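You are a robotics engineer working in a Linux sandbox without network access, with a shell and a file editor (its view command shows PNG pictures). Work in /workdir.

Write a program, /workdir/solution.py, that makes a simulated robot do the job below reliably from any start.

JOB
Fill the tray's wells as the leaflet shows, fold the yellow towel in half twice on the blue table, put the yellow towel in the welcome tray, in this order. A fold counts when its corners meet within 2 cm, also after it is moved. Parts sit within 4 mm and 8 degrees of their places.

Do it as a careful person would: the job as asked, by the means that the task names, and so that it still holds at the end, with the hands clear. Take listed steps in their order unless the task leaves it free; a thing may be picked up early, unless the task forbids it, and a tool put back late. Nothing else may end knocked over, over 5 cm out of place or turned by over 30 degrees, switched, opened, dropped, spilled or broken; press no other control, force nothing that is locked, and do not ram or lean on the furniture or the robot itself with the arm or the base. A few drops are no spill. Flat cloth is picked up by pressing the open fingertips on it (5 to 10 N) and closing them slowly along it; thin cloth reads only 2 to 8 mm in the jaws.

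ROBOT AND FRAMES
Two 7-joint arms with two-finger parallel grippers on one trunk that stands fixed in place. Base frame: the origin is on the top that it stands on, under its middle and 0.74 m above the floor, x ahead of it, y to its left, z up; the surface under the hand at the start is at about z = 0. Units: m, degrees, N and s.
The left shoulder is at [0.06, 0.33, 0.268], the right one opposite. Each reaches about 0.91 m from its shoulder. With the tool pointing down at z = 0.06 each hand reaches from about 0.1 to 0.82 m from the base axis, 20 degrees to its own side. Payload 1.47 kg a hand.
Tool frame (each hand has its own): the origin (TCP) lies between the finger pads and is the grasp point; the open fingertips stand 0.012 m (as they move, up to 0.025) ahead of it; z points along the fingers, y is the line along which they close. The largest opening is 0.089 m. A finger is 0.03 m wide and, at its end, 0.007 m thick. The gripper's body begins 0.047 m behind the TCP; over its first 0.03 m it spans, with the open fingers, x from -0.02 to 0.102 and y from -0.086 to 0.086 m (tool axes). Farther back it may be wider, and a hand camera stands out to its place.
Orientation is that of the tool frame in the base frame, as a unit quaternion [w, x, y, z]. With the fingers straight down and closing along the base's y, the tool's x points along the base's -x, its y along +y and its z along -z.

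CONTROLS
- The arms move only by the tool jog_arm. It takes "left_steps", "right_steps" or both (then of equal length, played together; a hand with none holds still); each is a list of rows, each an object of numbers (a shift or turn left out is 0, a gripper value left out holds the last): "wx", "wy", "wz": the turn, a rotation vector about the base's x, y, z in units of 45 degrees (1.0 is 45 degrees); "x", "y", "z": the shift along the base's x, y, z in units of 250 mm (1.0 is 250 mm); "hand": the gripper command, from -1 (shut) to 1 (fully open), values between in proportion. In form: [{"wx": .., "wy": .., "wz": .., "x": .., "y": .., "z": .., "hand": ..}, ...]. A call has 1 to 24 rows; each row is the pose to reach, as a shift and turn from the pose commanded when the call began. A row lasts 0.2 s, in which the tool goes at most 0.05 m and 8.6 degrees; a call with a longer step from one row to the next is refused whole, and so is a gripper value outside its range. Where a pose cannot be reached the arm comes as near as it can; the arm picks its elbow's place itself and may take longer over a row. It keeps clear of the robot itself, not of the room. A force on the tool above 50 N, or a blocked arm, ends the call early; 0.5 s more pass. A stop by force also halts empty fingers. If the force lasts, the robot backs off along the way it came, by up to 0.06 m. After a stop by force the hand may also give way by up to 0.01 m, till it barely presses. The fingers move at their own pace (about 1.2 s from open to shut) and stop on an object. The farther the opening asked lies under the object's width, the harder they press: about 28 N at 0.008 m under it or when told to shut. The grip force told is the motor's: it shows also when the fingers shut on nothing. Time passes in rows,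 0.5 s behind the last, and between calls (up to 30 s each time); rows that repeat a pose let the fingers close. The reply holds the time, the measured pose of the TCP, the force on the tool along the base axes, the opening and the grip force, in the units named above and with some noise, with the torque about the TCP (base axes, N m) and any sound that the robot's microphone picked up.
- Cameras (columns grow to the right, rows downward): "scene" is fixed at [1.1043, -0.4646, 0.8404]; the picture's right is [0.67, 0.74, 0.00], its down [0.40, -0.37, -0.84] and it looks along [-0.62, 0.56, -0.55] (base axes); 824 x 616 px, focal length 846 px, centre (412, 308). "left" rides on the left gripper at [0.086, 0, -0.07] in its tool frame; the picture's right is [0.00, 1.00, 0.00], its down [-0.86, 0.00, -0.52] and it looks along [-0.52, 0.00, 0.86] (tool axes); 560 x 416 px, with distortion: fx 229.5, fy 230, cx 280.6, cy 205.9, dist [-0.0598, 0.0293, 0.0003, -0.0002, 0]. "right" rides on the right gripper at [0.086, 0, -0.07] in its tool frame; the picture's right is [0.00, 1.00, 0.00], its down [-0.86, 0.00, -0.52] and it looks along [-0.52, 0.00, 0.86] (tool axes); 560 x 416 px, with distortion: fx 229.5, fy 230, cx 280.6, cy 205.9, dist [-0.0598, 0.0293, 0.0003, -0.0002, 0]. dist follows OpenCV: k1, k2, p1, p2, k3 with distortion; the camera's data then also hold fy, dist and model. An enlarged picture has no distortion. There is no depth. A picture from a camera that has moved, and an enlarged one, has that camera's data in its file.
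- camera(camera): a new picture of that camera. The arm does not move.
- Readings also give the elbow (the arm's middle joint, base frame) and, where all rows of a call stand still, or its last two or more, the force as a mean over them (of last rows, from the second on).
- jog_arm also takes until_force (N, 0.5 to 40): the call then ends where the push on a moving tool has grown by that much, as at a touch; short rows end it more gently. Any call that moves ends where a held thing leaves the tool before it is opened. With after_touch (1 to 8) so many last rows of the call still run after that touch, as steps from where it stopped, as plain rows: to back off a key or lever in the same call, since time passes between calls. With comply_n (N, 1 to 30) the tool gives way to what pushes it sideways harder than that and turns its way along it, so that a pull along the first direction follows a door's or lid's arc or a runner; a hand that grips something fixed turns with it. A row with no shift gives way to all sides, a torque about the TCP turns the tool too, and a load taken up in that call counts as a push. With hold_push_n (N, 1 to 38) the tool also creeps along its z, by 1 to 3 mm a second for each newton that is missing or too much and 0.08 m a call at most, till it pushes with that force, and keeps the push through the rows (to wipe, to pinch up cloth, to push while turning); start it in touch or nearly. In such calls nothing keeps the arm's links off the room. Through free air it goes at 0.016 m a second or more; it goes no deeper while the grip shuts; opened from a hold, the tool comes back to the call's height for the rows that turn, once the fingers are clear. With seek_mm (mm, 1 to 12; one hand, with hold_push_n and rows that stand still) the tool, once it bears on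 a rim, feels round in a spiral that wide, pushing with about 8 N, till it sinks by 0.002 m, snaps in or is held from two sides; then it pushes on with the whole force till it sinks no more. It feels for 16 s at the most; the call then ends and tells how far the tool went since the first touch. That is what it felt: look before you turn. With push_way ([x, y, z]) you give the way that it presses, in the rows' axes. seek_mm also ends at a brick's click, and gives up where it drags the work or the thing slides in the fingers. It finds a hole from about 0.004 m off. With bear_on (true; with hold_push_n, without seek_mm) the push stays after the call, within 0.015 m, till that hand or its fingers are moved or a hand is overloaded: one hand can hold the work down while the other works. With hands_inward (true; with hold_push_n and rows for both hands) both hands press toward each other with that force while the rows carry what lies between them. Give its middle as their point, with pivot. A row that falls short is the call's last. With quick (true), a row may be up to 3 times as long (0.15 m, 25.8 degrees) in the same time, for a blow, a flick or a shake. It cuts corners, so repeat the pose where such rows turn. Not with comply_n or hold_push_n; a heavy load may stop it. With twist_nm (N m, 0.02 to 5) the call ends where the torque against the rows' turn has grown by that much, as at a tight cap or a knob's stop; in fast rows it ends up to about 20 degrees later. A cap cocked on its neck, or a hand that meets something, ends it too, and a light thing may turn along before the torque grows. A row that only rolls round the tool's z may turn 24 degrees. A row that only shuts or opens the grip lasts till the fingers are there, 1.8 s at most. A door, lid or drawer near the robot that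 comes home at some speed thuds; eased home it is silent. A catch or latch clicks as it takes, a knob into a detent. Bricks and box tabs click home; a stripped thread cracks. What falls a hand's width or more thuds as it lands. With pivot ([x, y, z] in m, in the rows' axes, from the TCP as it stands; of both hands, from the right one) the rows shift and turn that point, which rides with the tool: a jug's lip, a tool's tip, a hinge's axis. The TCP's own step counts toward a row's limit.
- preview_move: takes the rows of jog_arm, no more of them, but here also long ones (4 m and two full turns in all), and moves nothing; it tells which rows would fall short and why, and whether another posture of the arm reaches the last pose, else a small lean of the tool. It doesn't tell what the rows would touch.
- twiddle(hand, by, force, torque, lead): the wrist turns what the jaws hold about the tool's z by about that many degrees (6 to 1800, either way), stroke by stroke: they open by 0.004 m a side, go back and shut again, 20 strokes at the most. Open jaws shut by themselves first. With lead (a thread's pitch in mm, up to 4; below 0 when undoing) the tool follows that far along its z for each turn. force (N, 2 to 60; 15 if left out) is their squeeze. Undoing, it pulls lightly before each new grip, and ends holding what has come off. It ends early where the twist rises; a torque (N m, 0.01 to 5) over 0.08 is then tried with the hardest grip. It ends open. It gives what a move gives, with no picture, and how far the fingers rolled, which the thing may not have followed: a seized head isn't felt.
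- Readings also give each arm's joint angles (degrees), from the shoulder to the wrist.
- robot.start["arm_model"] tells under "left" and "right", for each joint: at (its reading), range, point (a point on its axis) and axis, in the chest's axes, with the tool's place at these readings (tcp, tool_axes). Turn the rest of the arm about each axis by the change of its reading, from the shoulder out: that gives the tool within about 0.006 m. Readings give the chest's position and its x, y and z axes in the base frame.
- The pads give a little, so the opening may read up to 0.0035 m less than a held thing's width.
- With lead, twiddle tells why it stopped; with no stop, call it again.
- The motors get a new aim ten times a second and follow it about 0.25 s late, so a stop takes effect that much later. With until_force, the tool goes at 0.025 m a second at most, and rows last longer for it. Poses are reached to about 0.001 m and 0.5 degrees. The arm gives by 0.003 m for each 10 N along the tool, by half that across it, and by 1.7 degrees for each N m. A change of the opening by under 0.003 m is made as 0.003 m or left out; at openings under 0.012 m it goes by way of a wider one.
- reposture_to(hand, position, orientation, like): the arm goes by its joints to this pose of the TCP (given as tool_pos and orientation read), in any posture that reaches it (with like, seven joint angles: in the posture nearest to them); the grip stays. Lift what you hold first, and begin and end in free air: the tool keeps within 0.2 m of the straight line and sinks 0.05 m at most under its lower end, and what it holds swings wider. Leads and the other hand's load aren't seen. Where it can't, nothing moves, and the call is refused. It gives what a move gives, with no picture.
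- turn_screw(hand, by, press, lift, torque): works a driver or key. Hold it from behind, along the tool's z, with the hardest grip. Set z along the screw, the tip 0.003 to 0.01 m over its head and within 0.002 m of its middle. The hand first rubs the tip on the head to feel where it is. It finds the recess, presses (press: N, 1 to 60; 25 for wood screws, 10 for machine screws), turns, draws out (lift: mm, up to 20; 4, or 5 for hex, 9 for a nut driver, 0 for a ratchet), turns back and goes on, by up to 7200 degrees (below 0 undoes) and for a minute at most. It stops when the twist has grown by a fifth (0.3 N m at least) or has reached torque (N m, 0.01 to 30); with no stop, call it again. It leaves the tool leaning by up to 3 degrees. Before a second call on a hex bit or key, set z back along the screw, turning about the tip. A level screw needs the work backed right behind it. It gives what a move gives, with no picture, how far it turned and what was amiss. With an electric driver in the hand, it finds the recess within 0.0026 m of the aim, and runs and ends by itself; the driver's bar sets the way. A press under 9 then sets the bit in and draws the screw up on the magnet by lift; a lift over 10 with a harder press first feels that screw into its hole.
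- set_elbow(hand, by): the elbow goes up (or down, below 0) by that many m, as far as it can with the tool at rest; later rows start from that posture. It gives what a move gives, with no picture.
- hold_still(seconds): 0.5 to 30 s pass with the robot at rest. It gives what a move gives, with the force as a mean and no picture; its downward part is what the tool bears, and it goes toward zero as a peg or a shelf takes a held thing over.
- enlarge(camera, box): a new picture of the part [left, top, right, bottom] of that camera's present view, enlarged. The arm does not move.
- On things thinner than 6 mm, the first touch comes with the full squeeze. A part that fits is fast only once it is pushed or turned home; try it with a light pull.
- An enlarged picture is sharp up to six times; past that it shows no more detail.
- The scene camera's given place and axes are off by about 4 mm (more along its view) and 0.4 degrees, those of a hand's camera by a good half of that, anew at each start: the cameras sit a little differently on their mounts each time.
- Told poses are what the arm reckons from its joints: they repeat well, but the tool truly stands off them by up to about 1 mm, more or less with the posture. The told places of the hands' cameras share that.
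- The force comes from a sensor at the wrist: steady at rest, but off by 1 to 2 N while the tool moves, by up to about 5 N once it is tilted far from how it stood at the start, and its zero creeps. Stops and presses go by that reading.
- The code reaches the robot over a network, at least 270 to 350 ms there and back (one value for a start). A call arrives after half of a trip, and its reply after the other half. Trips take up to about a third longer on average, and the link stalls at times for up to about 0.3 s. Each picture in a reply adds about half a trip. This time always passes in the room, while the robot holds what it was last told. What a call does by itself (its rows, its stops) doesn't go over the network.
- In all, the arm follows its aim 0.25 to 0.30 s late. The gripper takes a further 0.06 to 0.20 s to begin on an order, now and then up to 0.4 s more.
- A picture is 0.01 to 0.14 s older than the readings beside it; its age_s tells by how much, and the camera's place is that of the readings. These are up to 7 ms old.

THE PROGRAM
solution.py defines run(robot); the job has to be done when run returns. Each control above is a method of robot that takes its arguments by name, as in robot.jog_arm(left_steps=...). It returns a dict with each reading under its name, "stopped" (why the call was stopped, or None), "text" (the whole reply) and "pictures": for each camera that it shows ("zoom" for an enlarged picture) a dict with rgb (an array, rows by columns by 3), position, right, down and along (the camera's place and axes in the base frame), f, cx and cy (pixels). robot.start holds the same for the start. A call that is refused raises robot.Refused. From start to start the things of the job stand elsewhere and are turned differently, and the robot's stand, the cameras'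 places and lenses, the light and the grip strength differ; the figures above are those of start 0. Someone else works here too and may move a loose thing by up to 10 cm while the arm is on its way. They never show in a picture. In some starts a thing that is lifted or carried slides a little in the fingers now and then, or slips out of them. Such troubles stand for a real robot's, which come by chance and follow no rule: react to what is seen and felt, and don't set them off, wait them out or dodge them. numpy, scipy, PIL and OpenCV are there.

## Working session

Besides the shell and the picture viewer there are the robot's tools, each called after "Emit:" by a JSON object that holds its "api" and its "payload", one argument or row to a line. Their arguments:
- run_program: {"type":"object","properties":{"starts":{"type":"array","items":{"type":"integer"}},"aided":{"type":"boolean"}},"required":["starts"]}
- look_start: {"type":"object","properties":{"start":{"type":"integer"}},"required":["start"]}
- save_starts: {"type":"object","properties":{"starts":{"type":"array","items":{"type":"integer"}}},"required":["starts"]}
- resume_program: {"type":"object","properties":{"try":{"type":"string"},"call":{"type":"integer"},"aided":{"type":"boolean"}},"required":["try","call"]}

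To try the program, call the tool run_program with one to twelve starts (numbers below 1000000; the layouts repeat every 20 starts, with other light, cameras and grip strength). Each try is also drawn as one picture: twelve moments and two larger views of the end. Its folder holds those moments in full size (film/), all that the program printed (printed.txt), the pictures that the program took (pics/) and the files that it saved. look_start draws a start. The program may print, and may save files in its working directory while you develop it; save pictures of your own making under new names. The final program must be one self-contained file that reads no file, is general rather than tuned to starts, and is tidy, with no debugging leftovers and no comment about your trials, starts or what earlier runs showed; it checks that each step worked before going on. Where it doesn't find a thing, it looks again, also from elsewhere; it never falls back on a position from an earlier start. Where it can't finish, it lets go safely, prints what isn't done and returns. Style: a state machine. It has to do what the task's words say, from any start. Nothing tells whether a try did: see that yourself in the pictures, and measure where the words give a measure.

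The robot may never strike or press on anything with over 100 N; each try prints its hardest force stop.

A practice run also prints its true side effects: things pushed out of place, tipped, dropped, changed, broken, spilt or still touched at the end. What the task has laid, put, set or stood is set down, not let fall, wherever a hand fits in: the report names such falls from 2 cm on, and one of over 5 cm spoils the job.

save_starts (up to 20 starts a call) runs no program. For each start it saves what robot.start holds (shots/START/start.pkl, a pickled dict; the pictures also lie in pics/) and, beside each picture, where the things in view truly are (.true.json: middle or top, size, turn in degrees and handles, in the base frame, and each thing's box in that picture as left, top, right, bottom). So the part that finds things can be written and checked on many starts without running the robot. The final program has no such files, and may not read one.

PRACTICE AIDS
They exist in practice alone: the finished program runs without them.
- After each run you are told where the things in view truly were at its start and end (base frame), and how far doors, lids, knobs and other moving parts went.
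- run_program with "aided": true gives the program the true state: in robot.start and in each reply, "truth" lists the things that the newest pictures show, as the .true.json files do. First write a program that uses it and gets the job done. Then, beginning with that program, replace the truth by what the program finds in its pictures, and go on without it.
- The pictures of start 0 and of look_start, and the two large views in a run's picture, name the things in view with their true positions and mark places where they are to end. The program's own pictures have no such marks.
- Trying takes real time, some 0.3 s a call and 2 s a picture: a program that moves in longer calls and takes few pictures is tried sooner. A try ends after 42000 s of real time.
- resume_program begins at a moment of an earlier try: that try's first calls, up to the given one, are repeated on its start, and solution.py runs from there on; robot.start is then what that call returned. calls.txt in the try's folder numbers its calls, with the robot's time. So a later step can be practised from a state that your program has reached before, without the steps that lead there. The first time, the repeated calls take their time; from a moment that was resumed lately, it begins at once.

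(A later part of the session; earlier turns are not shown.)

```bash
cd /workdir/dev; cat p7_towel.py
```

```text
from p6_parts import *
#<
# ----------------------------------------------------------------------------
# Taking hold of cloth
# ----------------------------------------------------------------------------

HOLDS_CLOTH = 0.0015         # the least opening that cloth leaves in the jaws
ONE_LAYER = 0.0082           # the most that a single layer leaves

# The inner fingertip stays on the anchor while the outer one comes `inward` and rolls the cloth up against it.
# R: the tool's orientation; opening, closed: before and after; step: how much higher the inner fingertip stands
Pinch = namedtuple("Pinch", "anchor inward R opening closed step")


def pinch_pose(pinch, opening, height, lean=0.0):
    """The tool's pose with the inner fingertip at this height over the anchor; it leans its fingers inward."""
    lean += np.degrees(np.arctan2(pinch.step, max(opening, 0.03)))
    R = turn(lean * np.cross(at(pinch.inward, 0.0), UP)) @ pinch.R
    inner = np.sign(R[:2, 1] @ pinch.inward)
    return Pose(at(pinch.anchor, height) - R @ [0.0, inner * opening / 2, tip_reach(opening)], R)


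def pinch_path(pinch, then=()):
    hover = pinch_pose(pinch, pinch.opening, 0.08)
    return [hover] + polyline([hover, pinch_pose(pinch, pinch.opening, 0.005), pinch_pose(pinch, pinch.closed, 0.005), *then])


def forward_of(along):
    """The direction square to this one that points away from the robot."""
    return left_of(along) * -np.sign(along[1])


def corner_pinch(outline, tip, inward, pitch, opening=0.045):
    spot = outline.pinch_spot(tip, inward, opening)
    return Pinch(spot + opening / 2 * inward, inward, downward(heading(forward_of(inward)), pitch), opening, 0.005, 0.0)


class ClothHands:
    """Pinching cloth up from the table and laying it down again."""

    def __init__(self, body):
        self.body = body

    def holding(self):
        return [hand for hand in HANDS if HOLDS_CLOTH <= self.body.opening(hand) < 0.028]

    def check(self, hands):
        for hand in hands:
            if hand not in self.holding():
                raise Setback(f"the {hand} hand has lost the towel")

    def touch(self, pinches, force):
        for hand in pinches:
            here = self.body.pose(hand)
            self.body.move({hand: Pose(at(here.p, 0.008), here.R)}, step=0.005, until_force=force)

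    def play(self, rows, openings, **options):
        """Plays rows in which the jaws move along with the hands."""
        steps = {hand + "_steps": [{**row, "hand": self.body.grip_value(opening)} for row, opening in zip(rows[hand], openings[hand])]
                 for hand in rows}
        stopped = self.body.call("jog_arm", **steps, **options)["stopped"]
        if stopped:
            raise Setback(stopped.split(";")[0])

    def stroke(self, pinches, shares, depth=0.0, **options):
        """Takes the jaws through these shares of their stroke, with the inner fingertips at rest."""
        rows, openings = {}, {}
        for hand, pinch in pinches.items():
            openings[hand] = pinch.closed + np.array(shares) * (pinch.opening - pinch.closed)
            rows[hand] = self.body.rows(hand, [pinch_pose(pinch, opening, -depth) for opening in openings[hand]],
                                        here=pinch_pose(pinch, openings[hand][0], 0.0))
            if "hold_push_n" in options:
                openings[hand] = np.array(shares) * pinch.opening
                rows[hand] = [{**row, "z": 0.7 * row["z"]} for row in rows[hand]]
        self.play(rows, openings, **options)

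    def take(self, pinches, free_down_to=0.035):
        """Presses the open fingertips on the cloth and closes them along it."""
        self.body.move({hand: pinch_pose(pinch, pinch.opening, free_down_to) for hand, pinch in pinches.items()})
        self.touch(pinches, 5)
        rows = 1 + round(max(pinch.opening for pinch in pinches.values()) / 0.012)
        self.stroke(pinches, [1.0, *np.linspace(1.0, 0.0, rows), 0.0, 0.0], hold_push_n=8)

    def unroll(self, pinches, depth=0.0015):
        """Presses the fingertips on the cloth and opens them along it, which draws a pleat flat."""
        self.touch(pinches, 3)
        self.stroke(pinches, np.linspace(0.0, 1.0, 7), depth)

    def smooth(self, pinches):
        self.body.move({hand: pinch_pose(pinch, pinch.closed, 0.04) for hand, pinch in pinches.items()},
                       max(pinch.closed for pinch in pinches.values()))
        self.unroll(pinches)

    def close_on_end(self, grip):
        """Closes the jaws while the lower fingertip lifts the packet's end off the table's edge."""
        stations = np.linspace((*UNDER_THE_END[-1], grip.opening), (*GRIPPING, grip.closed), 9)
        rows = self.body.rows("left", [lower_tip_at(grip, *station) for station in stations[1:]])
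        self.play({"left": rows}, {"left": stations[1:, 3]})
        self.body.grip(["left"], 0.0)
        self.check(["left"])

    def follow(self, stations):
        """Carries the cloth through these poses, both hands in step if there are two."""
        self.body.jog({hand: [station[hand] for station in stations] for hand in stations[0]}, step=0.04)
        self.check(stations[0])

    def rise(self, hands, shift):
        self.body.move({hand: self.body.shifted(hand, shift) for hand in hands})


# ----------------------------------------------------------------------------
# States: the towel
# ----------------------------------------------------------------------------

FORWARD, LEFTWARD = np.eye(2)
# (x, z, pitch) of both hands: from hanging in front of the table, back over its edge and down
HANGING = (0.57, 0.34, 0.0)
HALF_LAID = [(0.57, 0.28, 0.0), (0.45, 0.23, 0.0), (0.36, 0.17, -6.0), (0.29, 0.13, -10.0)]
LAID = [(0.27, 0.12, -14.0), (0.215, 0.045, -20.0)]
# (y toward the hand's own side, z, pitch) of one hand: up over the table's far side, then back and down
TRAIL = [(-0.15, 0.36, 10.0), (-0.25, 0.57, 42.0), (-0.19, 0.51, 30.0), (0.0, 0.31, 5.0), (0.27, 0.05, 0.0)]
STAGGER = 0.003              # the upper hem is laid so far to the left, since the second fold pushes it back out
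LANDING = 0.0215             # the strip's end is let go so far short of the other end, over which it then falls
CARRY_HEIGHT = 0.4           # the packet hangs clear of the parts from here
OVERHANG = 0.033             # how far the packet's open end is slid over the table's edge
# (x from the table's edge, z, lean) of the lower fingertip: round that end and up under it
UNDER_THE_END = [(0.052, 0.07, 25.0), (0.052, 0.0, 30.0), (0.046, -0.022, 38.0), (0.01, -0.032, 50.0), (0.008, 0.003, 48.0)]
GRIPPING = (-0.022, 0.03, 25.0)
LAYING_LEAN = 42.0
PEELING = [(-0.04, 0.08, 35.0), (-0.12, 0.19, 15.0), (-0.15, 0.27, 0.0), (-0.15, CARRY_HEIGHT - 0.025, 0.0)]


def lower_tip_at(grip, out, z, lean, opening=None):
    """The pose of the hand that holds the packet's end, by its lower fingertip; it leans back from the packet."""
    return pinch_pose(grip._replace(anchor=grip.anchor + out * grip.inward), opening or grip.closed, z, -lean)


def reaching_under(grip):
    return [lower_tip_at(grip, *station, grip.opening) for station in UNDER_THE_END]


def peeling_off(grip):
    return [lower_tip_at(grip, *station) for station in (GRIPPING, *PEELING)]


def over_corner(corner, ahead):
    return Pose(at(corner - 0.015 * ahead, 0.11), downward(heading(ahead)))


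class TowelStates:
    """The states that spread the towel, fold it twice and put it into the tray."""

    def __init__(self, body, scene):
        self.body, self.scene = body, scene
        self.cloth = ClothHands(body)
        self.outline = None
        self.choice = None       # the corners to take and the hands' pitches there
        self.drawn_by = None     # the hand that has just drawn the towel out
        self.hangs = 0           # how often it was hung out since
        self.misses = 0          # the tips in a row by which it could not be drawn out
        self.ends = None         # the front corners (left, right) of the folded towel
        self.packet = None       # the twice folded towel, its axis toward the open end
        self.hem_side = 1.0      # 1 if its hems lie to the left of that axis, -1 if to the right
        self.front = TABLE_FRONT
        self.checkpoint = State.VIEW_TOWEL       # the state that looks at the towel anew after a setback
        self.tries = Counter()

    @property
    def centre(self):
        """The y about which the towel is worked, clear of the tray."""
        corners = placed(self.scene.tray, [at(TRAY_HALF * signs, 0.0) for signs in itertools.product((-1, 1), repeat=2)])
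        return float(np.clip(corners[:, 1].min() - 0.36, -0.06, 0.0))

    @property
    def bed(self):
        """The middle of the tray's compartment for the towel."""
        return placed(self.scene.tray, [BED_MIDDLE, 0.0, 0.0])[:2]

    def abreast(self, half_span, x, z, pitch):
        return {hand: lookout(self.centre + SIDE[hand] * half_span, x, z, pitch=pitch) for hand in HANDS}

    def go_both(self, plans, opening):
        self.body.side_by_side = True
        self.body.travel(plans, opening)

    def overview(self):
        """Finds the towel's outline from over the working place and, if it is not there, from farther along the table."""
        self.go_both({hand: [pose] for hand, pose in self.abreast(0.17, 0.45, 0.33, -15.0).items()}, 0.045)
        views = [self.scene.look(hand) for hand in HANDS]
        self.outline = Outline(views)
        for hand, pose in (("left", PARKED["left"]), ("right", lookout(-0.36))):
            if self.outline.area < 0.008 or SIDE[hand] * self.outline.middle[1] > 0.38:
                self.body.side_by_side = False
                views += filter(None, [self.scene.look_from(hand, pose)])
                self.outline = Outline(views)
        if self.outline.area < 0.008:
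            raise GiveUp("the towel is not on the table")
        return self.outline

    def close_up(self, hand, spot, level=0.004):
        return Outline([self.scene.look(hand)], around(spot), level)

    def view_towel(self):
        """Hangs the towel out by a long hem if one shows, else by its diagonal once that is drawn out."""
        self.checkpoint, self.packet = State.VIEW_TOWEL, None
        outline = self.overview()
        if (np.abs(placed(inverse(self.scene.tray), at(outline.core, 0.0))[:2]) < TRAY_HALF).all():
            return State.LIFT_OUT
        for left, right, flat in long_hems(outline, 0.095 if self.hangs == 1 else 0.045) if self.hangs < 4 else []:
            if self.choose(left, right):
                return State.FIRST_FOLD if flat and outline.area > 0.095 else State.SPREAD
        left, right = outline.farthest(LEFTWARD), outline.farthest(-LEFTWARD)
        if self.drawn_by and np.linalg.norm(left - right) > 0.49 and self.choose(left, right):
            return State.SPREAD
        return State.DRAW_OUT

    def start_over(self):
        """The towel is folded badly and has to be shaken out again."""
        self.hangs = 4
        return State.VIEW_TOWEL

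    def choose(self, left, right):
        """Chooses these tips for the two hands. True if they can take them."""
        tips, along = {"left": left, "right": right}, unit(left - right)
        pitches = {hand: self.pitch_for(hand, tips[hand], -SIDE[hand] * along, alone=False) for hand in HANDS}
        self.choice = tips, pitches
        return None not in pitches.values()

    def trail_path(self, hand):
        spots = [np.array([0.37, SIDE[hand] * max(SIDE[hand] * self.centre + y, -0.25), z]) for y, z, _ in TRAIL]
        stations = [Pose(spot, downward(azimuth(hand, spot), pitch)) for spot, (_, _, pitch) in zip(spots, TRAIL)]
        return stations[:1] + polyline(stations)

    def corner_path(self, hand, pinch, alone):
        """The way down to a pinch and up again; for one hand alone, on through drawing the towel out."""
        path = pinch_path(pinch, [pinch_pose(pinch, pinch.closed, 0.18 if alone else 0.1)])
        trail = self.trail_path(hand)
        return path + arc(hand, path[-1], trail[0]) + trail if alone else path

    def pitch_for(self, hand, tip, inward, alone):
        self.body.side_by_side = not alone
        for pitch in (0.0, -15.0, 15.0):
            pinch = corner_pinch(self.outline, tip, inward, pitch)
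            room = hand_room(pinch_pose(pinch, pinch.opening, 0.005), pinch.opening, self.scene.pillars(None, False))
            if room > 0.0 and self.body.can_do(hand, self.corner_path(hand, pinch, alone)):
                return pitch
        return None

    def take_corners(self, tips, pitches, inwards, one_layer):
        """Pinches the towel at these tips, each after a close look."""
        body = self.body
        pinches = {hand: corner_pinch(self.outline, tips[hand], inwards[hand], pitches[hand]) for hand in tips}
        body.travel({hand: self.corner_path(hand, pinch, alone=len(tips) == 1) for hand, pinch in pinches.items()}, 0.045)
        todo, openings = list(tips), dict.fromkeys(tips, 0.045)
        for attempt in range(4):
            for hand in todo:
                near = self.close_up(hand, tips[hand])
                corner = near.corner_near(tips[hand], 0.03)
                if not near.real.any() or np.linalg.norm(near.points[near.real] - tips[hand], axis=1).min() > 0.035:
                    raise Setback("the towel no longer lies as it did")
                pinches[hand] = corner_pinch(near, corner.p if corner else tips[hand], inwards[hand], pitches[hand], openings[hand])
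            self.cloth.take({hand: pinches[hand] for hand in todo})
            doubled = [hand for hand in todo if one_layer and body.opening(hand) > ONE_LAYER and attempt < 2]
            todo = [hand for hand in todo if hand not in self.cloth.holding() or hand in doubled]
            if not todo:
                return
            for hand in todo:
                openings[hand] += -0.008 if hand in doubled else 0.007
                if hand in doubled:
                    self.cloth.unroll({hand: pinches[hand]})
                body.grip([hand], openings[hand])
            body.move({hand: pinch_path(pinches[hand])[0] for hand in todo})
        raise Setback("the towel's corner could not be pinched")

    def draw_towel_out(self):
        """Lifts the towel by one tip, so that it falls open, and draws it out along the table."""
        outline = self.outline
        tips = ([outline.farthest(-SIDE[self.drawn_by] * LEFTWARD)] if self.drawn_by else []) + outline.tips()
        self.misses += 1
        for tip in np.roll(tips, 1 - self.misses, 0):
            inward = unit(outline.middle - tip + 1e-6 * LEFTWARD)
            for hand in HANDS if tip[1] > outline.middle[1] else HANDS[::-1]:
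                pitch = self.pitch_for(hand, tip, inward, alone=True)
                if pitch is not None:
                    self.scene.park(OTHER[hand])
                    self.take_corners({hand: tip}, {hand: pitch}, {hand: inward}, one_layer=True)
                    self.misses = 0
< truncated lines 288-394 >
...t does not show."""
        view, top = self.scene.look(hand), floor + layers * LAYER
        corner = Outline([view], around(spot), (floor + top) / 2).corner_near(spot, 0.035)
        if corner is None:
            return None, None
        zoom = self.scene.enlarged(hand, view, at(corner.p + 0.008 * sum(corner.sides), top))
        return corner, corner_spread(zoom, corner, floor, top)

    def too_far_apart(self, spread, limit, step):
        """Whether the corners call for folding anew. After two such rounds the fold is kept, and that is said."""
        print(f"After {step} the corners lie about {100 * spread:.1f} cm apart.")
        self.tries[step] += spread > limit
        if spread > limit and self.tries[step] > 2:
            print("Not done as asked: folding anew has not brought them closer.")
            return False
        return spread > limit

    def look_again(self, state):
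        """The folded towel's corner is not where it was: it is measured anew, and every third time folded anew."""
        self.tries[state] += 1
        return state if self.tries[state] % 3 else self.start_over()

    def make_second_fold(self):
        """Scoops one end of the strip up and turns it over on to the other end."""
        body = self.body
        body.side_by_side = False
        for hand in HANDS:
            pinch, path = self.second_fold_plan(hand)
            if body.can_do(hand, pinch_path(pinch, path)):
                break
        else:
            return self.start_over()
        self.scene.park(OTHER[hand])
        body.travel({hand: pinch_path(pinch, path)}, pinch.opening)
        start = self.ends[OTHER[hand]]
        if self.close_up(hand, start, 0.006).corner_near(start, 0.012) is None:
            return self.look_again(State.CHECK_STRIP)
        self.cloth.take({hand: pinch})
        self.cloth.check([hand])
        self.cloth.follow([{hand: pose} for pose in path])
        body.grip([hand], 0.04)
        self.cloth.rise([hand], at(0.07 * pinch.inward, 0.04))
        self.packet = Rectangle(self.ends[hand] - TOWEL_LENGTH / 4 * pinch.inward - TOWEL_WIDTH / 4 * forward_of(pinch.inward),
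                                pinch.inward, TOWEL_LENGTH / 2, TOWEL_WIDTH / 2, 1.0)
        self.hem_side = -np.sign(pinch.inward[1])
        return State.CHECK_PACKET

    def second_fold_plan(self, hand):
        start, end = self.ends[OTHER[hand]], self.ends[hand]
        length, along = np.linalg.norm(end - start), unit(end - start)
        ahead = forward_of(along)
        start, R = start - 0.055 * ahead, downward(heading(ahead))
        stations = [(0.07, 0.08, 10), (0.13, 0.16, 25), (0.52 * length, 0.215, 40), (0.72 * length, 0.18, 48),
                    (length - LANDING - 0.035, 0.11, 48), (length - LANDING, 0.045, 48)]
        path = [Pose(at(start + way * along, z), turn(lean * np.cross(UP, at(along, 0.0))) @ R) for way, z, lean in stations]
        return Pinch(start + 0.056 * along, along, R, 0.06, 0.011, 0.004), path

    def measure_packet(self, level):
        """Finds the twice folded towel from above, near where it was. True if it has its size."""
        measured = False
        for yaw in (0.0, azimuth("left", self.packet.middle), 90.0):
            middle = self.packet.middle
            view = self.scene.look_from("left", Pose(at(middle + 0.03 * direction(yaw), 0.245), downward(yaw, -9.0)))
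            outline = Outline([view] if view else [], around(middle, 0.5), level)
            found = rectangle_of(outline)
            if found.measures(TOWEL_LENGTH / 2, TOWEL_WIDTH / 2):
                self.packet, measured = found._replace(along=found.along * np.sign(found.along @ self.packet.along)), True
                if outline.real.mean() > 0.97:
                    break
        return measured

    def packet_is_untidy(self, floor, limit, step):
        """Looks at the packet's four corners from just outside them. True if it has to be folded anew."""
        body, packet = self.body, self.packet
        hem = self.hem_side * left_of(packet.along)
        spot, outward = packet.corner(packet.along, hem), unit(packet.along + hem)
        for yaw in heading(outward) + np.array([0.0, 45.0, -45.0, 90.0, -90.0, 135.0, -135.0, 180.0]):
            pose = Pose(at(spot + 0.05 * outward - CAMERA_IN_TOOL[0] * direction(yaw), floor + 0.115), downward(yaw))
            path = [raised(pose, 0.1)] + line(raised(pose, 0.1), pose)
            if self.has_room([pose], body.opening("left")) and body.can_do("left", path):
                body.travel({"left": path})
                body.move({"left": pose})
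                _, spread = self.inspect_corner("left", spot, floor, 4)
                body.move({"left": path[0]})
                if spread is not None:
                    return self.too_far_apart(spread, limit, step)
        print(f"After {step} the corners could not be seen from close by.")
        return False

    def all_as_planned(self):
        """Whether a new picture shows the packet and the table's edge where they are taken to be."""
        view = self.scene.look("left")
        front = table_front(view, self.packet.middle[1])
        if front and abs(front - self.front) > 0.012:
            self.front = front
            return False
        return Outline([view], around(self.packet.middle, 0.4), 0.012).fills(self.packet)

    def check_packet(self):
        self.checkpoint = State.CHECK_PACKET
        if not self.measure_packet(2 * LAYER):
            return self.start_over()
        if abs(self.packet.corner(self.packet.along, 0.0)[0] - self.front - OVERHANG) < 0.008 and self.packet.along[0] > 0.99:
            return State.STOW
        return self.start_over() if self.packet_is_untidy(0.0, 0.017, "the second fold") else State.SLIDE

    def slide_packet(self):
        """Presses on the packet's middle, turns its open end to the front and slides that over the table's edge."""
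        body, packet = self.body, self.packet
        goal = np.array([self.front + OVERHANG - packet.length / 2, self.centre + 0.17])
        for side in (90.0, -90.0):
            start = Pose(at(packet.middle, 0.055), downward(heading(packet.along) + side))
            end = Pose(at(goal, 0.055), downward(side))
            path = [raised(start, 0.08)] + polyline([raised(start, 0.08), start, end, raised(end, 0.08)])
            if body.can_do("left", path):
                break
        else:
            return self.start_over()
        body.travel({"left": path}, 0.085)
        if not self.all_as_planned():
            return self.look_again(State.CHECK_PACKET)
        body.move({"left": start})
        self.cloth.touch(["left"], 3)
        here = body.pose("left")
        body.jog({"left": line(here, Pose(at(goal, here.p[2]), end.R), rows=20)}, hold_push_n=4)
        self.cloth.rise(["left"], 0.1 * UP)
        self.packet = packet._replace(middle=goal, along=FORWARD)
        return State.CHECK_PACKET

    def has_room(self, path, opening):
        return min(hand_room(tool, opening, self.scene.pillars(None, False)) for tool in path) > 0.0

    def layings(self, grip, ahead=0.06):
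        """Ways to lay the held packet into the tray, closed end first, as paths that begin with a view of the tray."""
        tray, hang, paths = self.scene.tray, self.packet.length - 0.028, []
        taut = [(0.013 - hang, hang + 0.04), (0.013 - hang, hang - 0.02), (-0.5 * hang, 0.62 * hang), (-0.04, 0.07), (0.0, 0.028)]
        stations = [(-0.6 * hang, CARRY_HEIGHT - 0.06, LAYING_LEAN / 2)] + [(out, z, LAYING_LEAN) for out, z in taut]
        for way in (tray.R[:2, 1], -tray.R[:2, 1]):
            R = turn([0.0, 0.0, heading(way) - heading(grip.inward)]) @ grip.R
            laid = grip._replace(anchor=self.bed + (self.packet.length / 2 - 0.04) * way, inward=way, R=R)
            path = [Pose(at(tray.p + ahead * R[:, 0], CARRY_HEIGHT), R)] + [lower_tip_at(laid, *station) for station in stations]
            if self.has_room(path, 0.04) and self.body.can_do("left", [path[0]] + polyline(path)):
                paths.append(path)
        return paths

    def come_to_end(self):
        """Takes the left hand to the packet's end, if possible in a posture that lasts for the whole carry.

        Returns the grip and the laying that it is fit for.
        """
        anchor, options = np.array([self.front, self.packet.corner(self.packet.along, 0.0)[1]]), []
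        for side in (90.0, -90.0):
            grip = Pinch(anchor, FORWARD, downward(side), FULL_OPENING, 0.01, 0.0)
            stations = reaching_under(grip) + peeling_off(grip)
            taking = stations[:1] + polyline(stations)
            for laying in self.layings(grip):
                options.insert(0, (grip, laying, taking + arc("left", taking[-1], laying[0]) + polyline(laying)))
                options.append((grip, laying, taking))
        for grip, laying, way in options:
            with contextlib.suppress(OutOfReach):
                if self.body.can_do("left", way):
                    self.body.travel({"left": way}, grip.opening)
                    return grip, laying
        raise OutOfReach("the left hand cannot take the folded towel to the tray")

    def come_over_tray(self, grip, laying):
        """Takes the hanging packet over the tray, wherever that now is. Returns the path that lays it."""
        scene = self.scene
        for ahead in (0.14, -0.02, 0.06, 0.14, 0.06):
            planned_for, seen, facing = scene.tray, False, -laying[0].R[:, 0]
            with contextlib.suppress(OutOfReach):
                self.body.travel({"left": [laying[0]] + polyline(laying)})
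                seen, facing = scene.see_tray(scene.look("left")), -facing
            self.cloth.check(["left"])
            if seen and apart(scene.tray, planned_for) < 0.015:
                return [compose(scene.tray, compose(inverse(planned_for), pose)) for pose in laying[1:]]
            options = self.layings(grip, 0.06 if seen else ahead)
            if not options:
                break
            laying = max(options, key=lambda option: option[0].R[:, 0] @ facing)
        raise Setback("the towel could not be brought over the tray")

    def stow_packet(self):
        """Takes the packet's overhanging end by its faces, carries it hanging and lays it into the tray."""
        body = self.body
        grip, laying = self.come_to_end()
        if not self.all_as_planned():
            return self.look_again(State.CHECK_PACKET)
        body.jog({"left": reaching_under(grip)[1:]}, step=0.015)
        self.cloth.close_on_end(grip)
        self.cloth.follow([{"left": pose} for pose in peeling_off(grip)[1:]])
        path = self.come_over_tray(grip, laying)
        self.cloth.follow([{"left": pose} for pose in path])
        outward = unit(-path[-1].R[:2, 2])
        body.grip(["left"], 0.04)
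        body.jog({"left": [body.shifted("left", at(0.028 * outward, z)) for z in (0.03, 0.12)]}, step=0.02)
        self.packet = self.packet._replace(middle=self.bed, along=outward)
        return State.CHECK_STOWED

    def check_stowed(self):
        """Makes sure that the towel lies in its compartment, still folded."""
        self.checkpoint = State.CHECK_STOWED
        if (not self.measure_packet(TRAY_FLOOR + 2 * LAYER) or np.linalg.norm(self.packet.middle - self.bed) > 0.04
                or self.packet_is_untidy(TRAY_FLOOR, 0.0195, "the way into the tray")):
            return self.start_over()
        self.scene.stowed = True
        return State.CHECK_WELLS

    def recover(self):
        """After a setback: what is still held of the towel is laid on the table, and the hands rise."""
        body = self.body
        body.call("hold_still", seconds=0.5)
        high = [hand for hand in self.cloth.holding() if body.pose(hand).p[2] > 0.08]
        if len(high) == 2:
            return self.lay_back(apart(body.pose("left"), body.pose("right")) / 2 - 0.005, HALF_LAID[2:-1] + LAID)
        free = [hand for hand in HANDS if hand not in high]
        body.grip(free, 0.05)
        low = [hand for hand in free if body.pose(hand).p[2] < 0.12]
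        if low:
            self.cloth.rise(low, 0.09 * UP)
        body.side_by_side = False
        for hand in high:
            self.scene.park(OTHER[hand])
            return self.trail(hand)
        return self.checkpoint if self.checkpoint is State.VIEW_TOWEL else self.look_again(self.checkpoint)


# ----------------------------------------------------------------------------
# The state machine
# ----------------------------------------------------------------------------

MOST_VISITS = {State.VIEW_TOWEL: 45, State.RECOVER: 30}


class Job:
    """Runs the states till the job is done or cannot be."""

    def __init__(self, robot, start):
        self.body = Body(robot)
        self.scene = Scene(self.body, start)
        self.parts = PartStates(self.body, self.scene)
        self.towel = TowelStates(self.body, self.scene)
        self.stage = self.parts
        self.visits = Counter()

    def step(self, state):
        self.visits[state] += 1
        if self.visits[state] > MOST_VISITS.get(state, 90):
            raise GiveUp(f"the step {state.name} was tried too often")
        if state is not State.RECOVER:
            self.stage = self.parts if hasattr(self.parts, state.value) else self.towel
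        try:
            return getattr(self.stage, state.value)()
        except Setback as setback:
            print(f"{state.name}: {setback}")
            if state is State.RECOVER:
                self.let_go()
            return State.RECOVER

    def let_go(self):
        """Lowers what the hands hold till it rests on the table, opens them and lifts them clear."""
        body = self.body
        held = {hand: body.pose(hand) for hand in HANDS if body.grip_force(hand) > 5.0}
        with contextlib.suppress(Setback):
            if held:
                body.move({hand: Pose(np.array([min(pose.p[0], 0.4), pose.p[1], 0.04]), pose.R) for hand, pose in held.items()},
                          until_force=3)
        for hand in HANDS:
            with contextlib.suppress(Setback):
                body.grip([hand], body.opening(hand) + 0.02)
                body.move({hand: body.shifted(hand, max(0.0, 0.16 - body.pose(hand).p[2]) * UP)})

    def not_done(self):
        return ([f"the {part.name} is not in its well" for part in self.scene.empty()]
                + ["the towel is not folded twice"] * (self.towel.packet is None)
                + ["the towel is not in the tray"] * (not self.scene.stowed))

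    def run(self):
        state = State.SURVEY
        try:
            while state is not State.DONE:
                state = self.step(state)
        except GiveUp as reason:
            self.let_go()
            print(f"Stopped, since {reason}. Not done: {'; '.join(self.not_done())}.")
        else:
            print("The wells are filled, and the towel lies folded in the tray.")


def run(robot):
    Job(robot, robot.start).run()
```

```bash
cd /workdir/dev; cat p6_parts.py
```

```text
from p5_outline import *
#<
# ----------------------------------------------------------------------------
# What is known of the table
# ----------------------------------------------------------------------------

SURE = 0.42                  # the merit from which a part counts as found
STILL_THERE = 0.3            # the same for a part that is where it was last seen


class State(enum.Enum):
    SURVEY = "survey"
    CHOOSE = "choose_part"
    SEARCH = "search_part"
    TAKE = "take_part"
    SEAT = "seat_part"
    SET_DOWN = "set_part_down"
    CHECK_WELLS = "check_wells"
    VIEW_TOWEL = "view_towel"
    SPREAD = "spread_towel"
    DRAW_OUT = "draw_towel_out"
    LIFT_OUT = "lift_towel_out"
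    FIRST_FOLD = "make_first_fold"
    CHECK_STRIP = "check_strip"
    SECOND_FOLD = "make_second_fold"
    CHECK_PACKET = "check_packet"
    SLIDE = "slide_packet"
    STOW = "stow_packet"
    CHECK_STOWED = "check_stowed"
    RECOVER = "recover"
    DONE = "done"


class GiveUp(Exception):
    """The job cannot be finished."""


def lookout(y, x=0.43, z=0.32, yaw=0.0, pitch=-15.0):
    return Pose(np.array([x, y, z]), downward(yaw, pitch))


def spots_around(middle, size, cell):
    return Grid(middle, size, cell).points(0.0).reshape(-1, 3)


def levelled(pose):
    return standing(at(pose.p, 0.0), heading(pose.R[:, 0]))


def apart(a, b):
    return float(np.linalg.norm(a.p[:2] - b.p[:2]))


def aligned(part, pose, old):
    """The pose, turned about the part's own axis to the look-alike that is nearest to an old pose."""
    turns = pose.R @ turn(np.outer(np.arange(0.0, 360.0, 1.0 if part.is_round else part.step), UP))
    return Pose(pose.p, turns[np.einsum("kij,ij->k", turns, old.R).argmax()])


class Scene:
    """The hands' cameras, and where they last showed the tray, the parts and the heaped towel."""

    def __init__(self, body, start):
        self.body = body
        self.mounts, self.table_colours = {}, {}
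        for hand in HANDS:
            view = View(start["pictures"][hand])
            tool = Pose(np.array(start[hand + "_tool_pos"]), orientation_of(start[hand + "_orientation"]))
            shift, support = find_mount(view, tool, start[hand + "_opening"])
            self.mounts[hand] = np.concatenate([shift * (support > 0.6), np.zeros(3)])
            self.table_colours[hand] = view.table_colour
        self.tray = None
        self.places = {}         # the poses of the loose parts
        self.seated = []         # the parts in their wells
        self.heap = np.zeros((0, 4))
        self.stowed = False      # whether the towel was seen to lie folded in the tray

    def look(self, hand):
        picture = self.body.call("camera", camera=hand)["pictures"][hand]
        return View(picture, self.mounts[hand], self.table_colours[hand])

    def enlarged(self, hand, view, point):
        """A new, enlarged picture of what this view shows round a point."""
        half = np.array([96, 72])
        middle = np.clip(view.project(point), half, view.size - half).round().astype(int)
        picture = self.body.call("enlarge", camera=hand, box=[*(middle - half).tolist(), *(middle + half).tolist()])["pictures"]["zoom"]
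        return View(picture, self.mounts[hand], view.table_colour)

    def park(self, hand):
        if not self.body.is_parked(hand):
            self.body.travel({hand: [PARKED[hand]]})

    def look_from(self, hand, pose):
        """A picture from this pose, with the other arm out of the way; None if the arm cannot get there."""
        try:
            self.park(OTHER[hand])
            self.body.travel({hand: [pose]})
        except OutOfReach:
            return None
        return self.look(hand)

    def empty(self):
        return [part for part in PARTS if part not in self.seated]

    def in_wells(self):
        return [(part, seat(part, self.tray)) for part in self.seated]

    def pillars(self, but, heap=True):
        """Upright cylinders that cover the other parts and the towel."""
        things = [(part, pose) for part, pose in [*self.places.items(), *self.in_wells()] if part is not but]
        clear = np.full(len(self.heap), heap)
        for pose in self.places.values():
            clear &= np.linalg.norm(self.heap[:, :2] - pose.p[:2], axis=1) > 0.04
        return np.vstack([[[*SHOULDER["left"], 0.05, 0.3]], self.heap[clear], *(part.pillars(pose) for part, pose in things)])

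    def find_near(self, part, views, pose, reach):
        """The part's pose within this reach of where it was, or None."""
        spots = spots_around(placed(pose, part.middle), (2 * reach,) * 2, 0.004 if reach < 0.03 else 0.008)
        found, merit = find_part(part, views, spots, fallen=not is_upright(pose))
        return aligned(part, found, pose) if merit > (STILL_THERE if reach < 0.03 else SURE) else None

    def find_again(self, part, views):
        pose = self.places[part]
        return self.find_near(part, views, pose, 0.012) or self.find_near(part, views, pose, 0.125)

    def neighbours_moved(self, view, spot, but):
        """Looks anew at the loose parts round a spot. True if one of them is not where it was."""
        moved = False
        for part, pose in list(self.places.items()):
            if part is not but and apart(pose, spot) < 0.19 and is_upright(pose):
                found = self.find_again(part, [view])
                if found and apart(found, pose) > 0.012 and part_merit(part, [view], found) > 1.4 * SURE:
                    self.places[part], moved = found, True
        return moved

    def see_tray(self, view, held=()):
        """Finds the tray in this picture. True if it is there."""
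        in_the_way = [*held, *self.in_wells()]
        tray = find_tray(view, self.empty(), in_the_way, self.tray)
        if tray is None and self.tray is not None and self.empty():
            tray = find_tray(view, self.empty(), in_the_way)
        if tray is not None:
            self.tray = levelled(tray)
        return tray is not None

    def seek_tray(self, held=lambda: ()):
        """Looks for the tray from several places. True if it is found."""
        for pose in (PARKED["left"], lookout(0.45, 0.4), lookout(0.72, 0.38, yaw=30.0), lookout(0.6, 0.3, pitch=0.0),
                     lookout(0.58, 0.5, 0.42)):
            view = self.look_from("left", pose)
            if view and self.see_tray(view, held()):
                return True
        return False

    def views_of_wells(self):
        """Pictures from over the row of wells, taken one by one as they are asked for."""
        row = placed(self.tray, [WELL_ROW, 0.0, 0.0])
        square = heading(self.tray.R[:, 0])
        yaws = sorted((square, square + 180.0), key=lambda yaw: abs(wrap(yaw - azimuth("left", row))))
        for yaw in [yaws[0], yaws[0] + 50.0, yaws[1], yaws[0] - 50.0]:
            view = self.look_from("left", lookout(row[1], row[0], 0.23, yaw, 0.0))
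            if view:
                yield view

    def inspect_wells(self, parts):
        """What each of these parts' wells shows, from up to three sides."""
        shown = dict.fromkeys(parts)
        for view in itertools.islice(self.views_of_wells(), 3):
            for part in parts:
                if shown[part] != "part":
                    shown[part] = well_shows(part, view, self.tray) or shown[part]
            if all(what == "part" for what in shown.values()):
                break
        return shown


# ----------------------------------------------------------------------------
# States: filling the wells
# ----------------------------------------------------------------------------

PART_SPOTS = spots_around((0.24, 0.0), (0.54, 0.92), 0.008)
TABLE_SPOTS = spots_around((0.18, 0.25), (0.66, 1.44), 0.008)
SEARCH_PLACES = [("left", lookout(0.1)), ("right", lookout(-0.15)), ("left", lookout(0.36)), ("left", PARKED["left"]),
                 ("left", lookout(0.72, 0.38, yaw=30.0)), ("right", lookout(-0.36)),
                 ("left", lookout(0.08, 0.28, yaw=-30.0, pitch=-25.0)), ("right", lookout(-0.08, 0.28, yaw=30.0, pitch=-25.0))]


class PartStates:
    """The states that put the parts into their wells."""

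    def __init__(self, body, scene):
        self.body, self.scene = body, scene
        self.carry = None        # the planned carry
        self.holding = False
        self.least_hang = 0.0    # how far the held part's foot was under the TCP when it was taken
        self.wanted = None       # the part to search for
        self.lost_at = {}        # where each part was last seen or held
        self.second_views = {}   # an earlier picture of each fallen part
        self.failed = []         # (hand, tool pose) of holds that did not work
        self.tries = Counter()

    def survey(self):
        body, scene = self.body, self.scene
        body.travel({"left": [PARKED["left"]], "right": [lookout(-0.12)]}, FULL_OPENING)
        over_tray, views = scene.look("left"), [scene.look("right")]
        body.travel({"left": [lookout(0.22)], "right": [PARKED["right"]]})
        views.append(scene.look("left"))
        scene.heap = Outline(views).pillars()
        for part in scene.empty():
            pose, merit = find_part(part, views, PART_SPOTS)
            if merit > SURE:
                scene.places[part] = pose
        if not (scene.see_tray(over_tray) or scene.seek_tray()):
            raise GiveUp("the tray was not found")
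        return State.CHOOSE

    def shunned(self, hand, tool):
        return any(hand == other and np.linalg.norm(tool.p - pose.p) < 0.02 and np.linalg.norm(turn_between(tool.R, pose.R)) < 25
                   for other, pose in self.failed)

    def plan(self, part, aside=False):
        scene = self.scene
        for heap, spare in ((True, AMPLE), (True, 0.0), (False, 0.0)):
            carry = plan_carry(self.body, part, scene.places[part], scene.tray, scene.pillars(part, heap), self.shunned, spare, aside)
            if carry:
                return carry
        return None

    def choose_part(self):
        """Plans the next carry: the leaflet's next part, or a neighbour that is in its way."""
        scene = self.scene
        if not scene.empty():
            return State.CHECK_WELLS
        part = scene.empty()[0]
        self.tries[part] += 1
        if self.tries[part] > 16:
            raise GiveUp(f"the {part.name} could not be put into its well")
        unseen = [other for other in scene.empty() if other not in scene.places and not self.tries[other, "search"]]
        if part not in scene.places or unseen:
            self.wanted = unseen[0] if unseen else part
            return State.SEARCH
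        self.carry = self.plan(part)
        for other in sorted(scene.places, key=lambda other: apart(scene.places[other], scene.places[part]))[1:3]:
            if self.carry is None and apart(scene.places[other], scene.places[part]) < 0.14:
                self.carry = self.plan(other, aside=True)
        if self.carry is None:
            self.failed = self.failed[len(self.failed) // 2 + 1:]
            return self.lose(part)
        return State.TAKE

    def lose(self, part):
        """Forgets where the part is."""
        if part in self.scene.places:
            self.lost_at[part] = self.scene.places.pop(part)
        self.second_views.pop(part, None)
        return State.CHOOSE

    def search_part(self):
        """Looks for a part, standing or fallen, from more and more places."""
        part, scene = self.wanted, self.scene
        self.tries[part, "search"] += 1
        near = self.lost_at.get(part, lookout(0.0))
        if apart(near, seat(part, scene.tray)) < 0.06 and scene.inspect_wells([part])[part] == "part":
            scene.seated.append(part)
            return State.CHOOSE
        places = sorted(SEARCH_PLACES, key=lambda place: apart(place[1], near))
        if part in self.lost_at:
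            hand = "left" if near.p[1] > 0.0 else "right"
            places.insert(0, (hand, Pose(at(near.p, 0.28), downward(azimuth(hand, near.p), -5.0))))
        doubtful = []
        for hand, pose in places:
            view = scene.look_from(hand, pose)
            if view is None:
                continue
            found, merit = find_part(part, [view], TABLE_SPOTS[np.linalg.norm(TABLE_SPOTS - at(pose.p, 0.0), axis=1) < 0.5], True)
            if merit > 1.4 * SURE and self.confirm(part, found, view):
                return State.CHOOSE
            if 0.5 * SURE < merit <= 1.4 * SURE:
                doubtful.append((merit, found, view))
        for _, found, view in sorted(doubtful, key=lambda entry: -entry[0])[:3]:
            if self.confirm(part, found, view):
                return State.CHOOSE
        if self.tries[part, "search"] > 1 and part is scene.empty()[0]:
            raise GiveUp(f"the {part.name} was not found")
        return State.CHOOSE

    def confirm(self, part, pose, first_view):
        """Takes a closer look at what may be the part. True if it is."""
        scene, middle = self.scene, placed(pose, part.middle)
        hand = "left" if middle[1] > 0.0 else "right"
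        outward = azimuth(hand, middle)
        for yaw, ahead in ((outward + 40.0, 0.04), (outward - 40.0, 0.04), (outward, 0.13)):
            view = scene.look_from(hand, Pose(at(middle[:2] + ahead * direction(yaw), 0.2), downward(yaw, -10.0)))
            if view:
                found, merit = find_part(part, [first_view, view], spots_around(middle, (0.1, 0.1), 0.006), True)
                if merit > SURE:
                    scene.places[part], self.second_views[part] = found, view
                return merit > SURE
        return False

    def come_over_part(self, tool):
        """Goes over the part, if possible in a posture that lasts for the whole carry."""
        carry = self.carry
        if carry.direct:
            try:
                return self.body.travel({carry.hand: carry_path(carry.hand, tool, compose(carry.goal, carry.hold))},
                                        open_for(carry.width))
            except OutOfReach:
                pass
        return self.body.travel({carry.hand: pick_path(tool)}, open_for(carry.width))

    def take_part(self):
        body, scene = self.body, self.scene
        part, hand, hold, width = self.carry[:4]
        planned = scene.places[part]
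        scene.park(OTHER[hand])
        self.failed.append((hand, compose(planned, hold)))
        self.come_over_part(compose(planned, hold))
        view = scene.look(hand)
        pose = scene.find_again(part, [view] if is_upright(planned) else [view, self.second_views.get(part, view)])
        if pose is None:
            return self.lose(part)
        scene.places[part] = pose
        tool = compose(pose, hold)
        crowded = scene.neighbours_moved(view, pose, part) and hand_room(tool, open_for(width), scene.pillars(part)) < 0.002
        if crowded or apart(pose, planned) > 0.015 or np.linalg.norm(turn_between(pose.R, planned.R)) > 20:
            self.failed.pop()
            return State.CHOOSE

        tool = raised(tool, max(0.0, 0.002 - tip_height(tool)))
        body.move({hand: raised(tool, CLEAR_HEIGHT - 0.015 - tip_height(tool))})
        if body.move({hand: tool}, until_force=6) and body.pose(hand).p[2] > tool.p[2] + 0.005:
            raise Setback(f"the fingers met something over the {part.name}")
        body.grip([hand], width - 0.006)
        if not -0.0047 < body.opening(hand) - width < 0.004:
            raise Setback(f"the jaws did not close on the {part.name}")
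        self.holding = True
        self.failed.pop()
        self.carry = self.carry._replace(hold=compose(inverse(pose), body.pose(hand)))
        self.least_hang = self.carry.hold.p[2]
        self.lose(part)
        body.jog({hand: line(tool, raised(tool, 0.03), 0.0075) + line(raised(tool, 0.03), over(tool, 0.0), 0.025)})
        self.check_grip()
        return State.SEAT if self.carry.into_well else State.SET_DOWN

    def still_holds(self):
        return self.holding and self.body.opening(self.carry.hand) > self.carry.width - 0.0052

    def check_grip(self):
        if not self.still_holds():
            raise Setback(f"the {self.carry.part.name} is no longer in the jaws")

    def held_pose(self):
        return compose(self.body.pose(self.carry.hand), inverse(self.carry.hold))

    def see_hold(self, felt=False):
        """A new picture from the carrying hand; it tells how the part now sits in the jaws."""
        part, hand = self.carry[:2]
        self.check_grip()
        view, tool = self.scene.look(hand), self.body.pose(hand)
        pose = part_in_hand(part, view, tool, self.carry.hold, felt)
        if pose is not None:
            self.carry = self.carry._replace(hold=compose(inverse(pose), tool))
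        return view

    def highest_foot(self):
        """How high the held part's foot can be at most, since it can only have slid down."""
        return self.body.pose(self.carry.hand).p[2] - self.least_hang

    def lower_part(self, goal, above):
        """Lowers the held part from this height over a pose till it touches."""
        hand, tool = self.carry.hand, compose(goal, self.carry.hold)
        try:
            self.body.move({hand: raised(tool, above)}, step=0.02)
            self.body.move({hand: raised(tool, -0.012)}, until_force=3)
        except OutOfReach:
            self.failed.append((hand, tool))
            raise
        self.check_grip()

    def let_go(self, spare):
        body, hand = self.body, self.carry.hand
        body.grip([hand], min(self.carry.width + spare, FULL_OPENING))
        self.holding = False
        tool = body.pose(hand)
        body.move({hand: over(tool, tip_height(tool))}, step=0.025)

    def other_well_goal(self):
        """A pose in the well for the part as it is held now, or None."""
        part, hand, hold, width = self.carry[:4]
        goals = well_goals(part, self.scene.tray, hold, width, self.scene.pillars(part))
        return next((goal for goal in goals if not self.shunned(hand, compose(goal, hold))
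                     and self.body.can_do(hand, set_path(compose(goal, hold)))), None)

    def come_over_well(self):
        """Takes the held part over its well, wherever the tray now is. False if that cannot be done."""
        body, scene = self.body, self.scene
        part, hand = self.carry[:2]
        planned_for, goal = scene.tray, self.carry.goal
        for _ in range(5):
            if goal is None or apart(scene.tray, planned_for) > 0.015:
                planned_for, goal = scene.tray, self.other_well_goal()
                if goal is None:
                    return False
            try:
                body.travel({hand: set_path(compose(goal, self.carry.hold))})
            except OutOfReach:
                self.failed.append((hand, compose(goal, self.carry.hold)))
                goal = None
                continue
            view = self.see_hold()
            if not (scene.see_tray(view, [(part, self.held_pose())]) or scene.seek_tray(lambda: [(part, self.held_pose())])):
                return False
            if apart(scene.tray, planned_for) <= 0.015 and apart(self.held_pose(), goal) < 0.04:
                self.carry = self.carry._replace(goal=compose(scene.tray, compose(inverse(planned_for), goal)))
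                return True
        return False

    def aim_at_well(self, spin, felt):
        """Where the held part has to go, from one picture of both it and its well; None if the well is not seen there."""
        scene, part = self.scene, self.carry.part
        view = self.see_hold(felt)
        in_the_way = [(part, self.held_pose()), *scene.in_wells()]
        tray, support = tray_by_wells(view, scene.tray, scene.empty()[:2], in_the_way, 0.003)
        if support < 0.45:
            return None
        scene.tray = levelled(tray)
        return compose(tray, spin)

    def seat_part(self):
        body, scene = self.body, self.scene
        part, hand = self.carry[:2]
        depth = WELL_TOP - TRAY_FLOOR
        if not self.come_over_well():
            return State.SET_DOWN
        goal, spin = self.carry.goal, compose(inverse(scene.tray), self.carry.goal)
        if hand_room(compose(goal, self.carry.hold), self.carry.width + 0.012, scene.pillars(part)) < -0.002:
            return State.SET_DOWN
        body.move({hand: raised(compose(goal, self.carry.hold), depth + 0.015)}, step=0.025)
        on_rim = False
        for attempt in range(4):
            aim = self.aim_at_well(spin, felt=on_rim)
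            if aim is None and self.tries[part, "well"] < 2:
                self.tries[part, "well"] += 1
                body.move({hand: over(body.pose(hand), self.held_pose().p[2])})
                return State.SEAT
            goal = aim or goal
            self.lower_part(goal, depth + 0.012)
            foot = self.held_pose().p[2]
            on_rim = -0.005 < self.highest_foot() - WELL_TOP < 0.02
            if on_rim:
                felt = raised(self.held_pose(), WELL_TOP - foot)
                self.carry = self.carry._replace(hold=compose(inverse(felt), body.pose(hand)))
                if attempt > 0:
                    body.call("jog_arm", **{hand + "_steps": [{"z": 0.0}] * 3}, hold_push_n=8, seek_mm=4, push_way=[0, 0, -1])
            elif TRAY_FLOOR + 0.004 < foot < WELL_TOP:
                body.move({hand: body.shifted(hand, (TRAY_FLOOR - foot - 0.004) * UP)}, until_force=7)
            foot = self.held_pose().p[2]
            if self.highest_foot() < WELL_TOP - 0.006 and foot < TRAY_FLOOR + 0.012:
                self.check_grip()
                self.let_go(0.012)
                scene.seated.append(part)
                if well_shows(part, scene.look(hand), scene.tray) != "part":
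                    self.verify([part])
                return State.CHOOSE
            body.move({hand: body.shifted(hand, (WELL_TOP + 0.015 - foot) * UP)}, step=0.02)
        body.move({hand: over(body.pose(hand), self.held_pose().p[2])})
        return State.SET_DOWN

    def verify(self, parts):
        """Parts that were felt to sink into their wells are searched for again if a well shows empty."""
        for part, shown in self.scene.inspect_wells(parts).items():
            if shown == "nothing":
                self.scene.seated.remove(part)
                self.lost_at[part] = seat(part, self.scene.tray)

    def set_part_down(self):
        """Stands the held part on a free place of the table."""
        body, scene = self.body, self.scene
        part, hand = self.carry[:2]
        goal = None if self.carry.into_well else self.carry.goal
        for _ in range(3):
            if goal is None:
                goals = table_goals(self.carry.hold, hand, scene.pillars(part))
                goal = next((goal for goal in goals if body.can_do(hand, set_path(compose(goal, self.carry.hold)))), None)
                if goal is None:
                    raise Setback(f"there is no place to stand the {part.name}")
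            body.travel({hand: set_path(compose(goal, self.carry.hold))})
            moved = scene.neighbours_moved(self.see_hold(), goal, part)
            if not moved or pillar_gaps(goal.p, scene.pillars(part)) > 0.06:
                break
            goal = None
        else:
            raise Setback(f"the place for the {part.name} is not free")
        self.lower_part(goal, 0.025)
        if self.held_pose().p[2] > 0.02:
            raise Setback(f"the {part.name} met something over the table")
        scene.places[part] = levelled(self.held_pose())
        self.let_go(SPARE_OPENING)
        return State.CHOOSE

    def check_wells(self):
        """Looks at all wells, before the towel is folded and once more when it is in the tray."""
        scene = self.scene
        if not (scene.stowed or scene.seek_tray()):
            raise GiveUp("the tray was not found again")
        self.verify(PARTS)
        if scene.empty():
            scene.stowed = False
            return State.CHOOSE
        return State.DONE if scene.stowed else State.VIEW_TOWEL

    def recover(self):
        """After a setback: a part that is still held is stood on the table; else the hand lets go and rises."""
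        body = self.body
        body.call("hold_still", seconds=0.5)
        if self.carry is None:
            return State.CHOOSE if self.scene.tray else State.SURVEY
        part, hand = self.carry[:2]
        if self.still_holds():
            self.tries[part, "stuck"] += 1
            if self.tries[part, "stuck"] <= 3:
                body.move({hand: over(body.pose(hand), min(self.held_pose().p[2], CLEAR_HEIGHT))})
                self.carry = self.carry._replace(into_well=True)
                return State.SET_DOWN
            body.move({hand: body.shifted(hand, -self.held_pose().p[2] * UP)}, until_force=3)
        if self.holding:
            self.lost_at[part] = self.held_pose()
        if self.holding or tip_height(body.pose(hand)) < CLEAR_HEIGHT - 0.02:
            body.grip([hand], open_for(self.carry.width))
            self.holding = False
            body.move({hand: over(body.pose(hand), min(tip_height(body.pose(hand)), CLEAR_HEIGHT - 0.02))})
            self.lose(part)
        return State.CHOOSE
```

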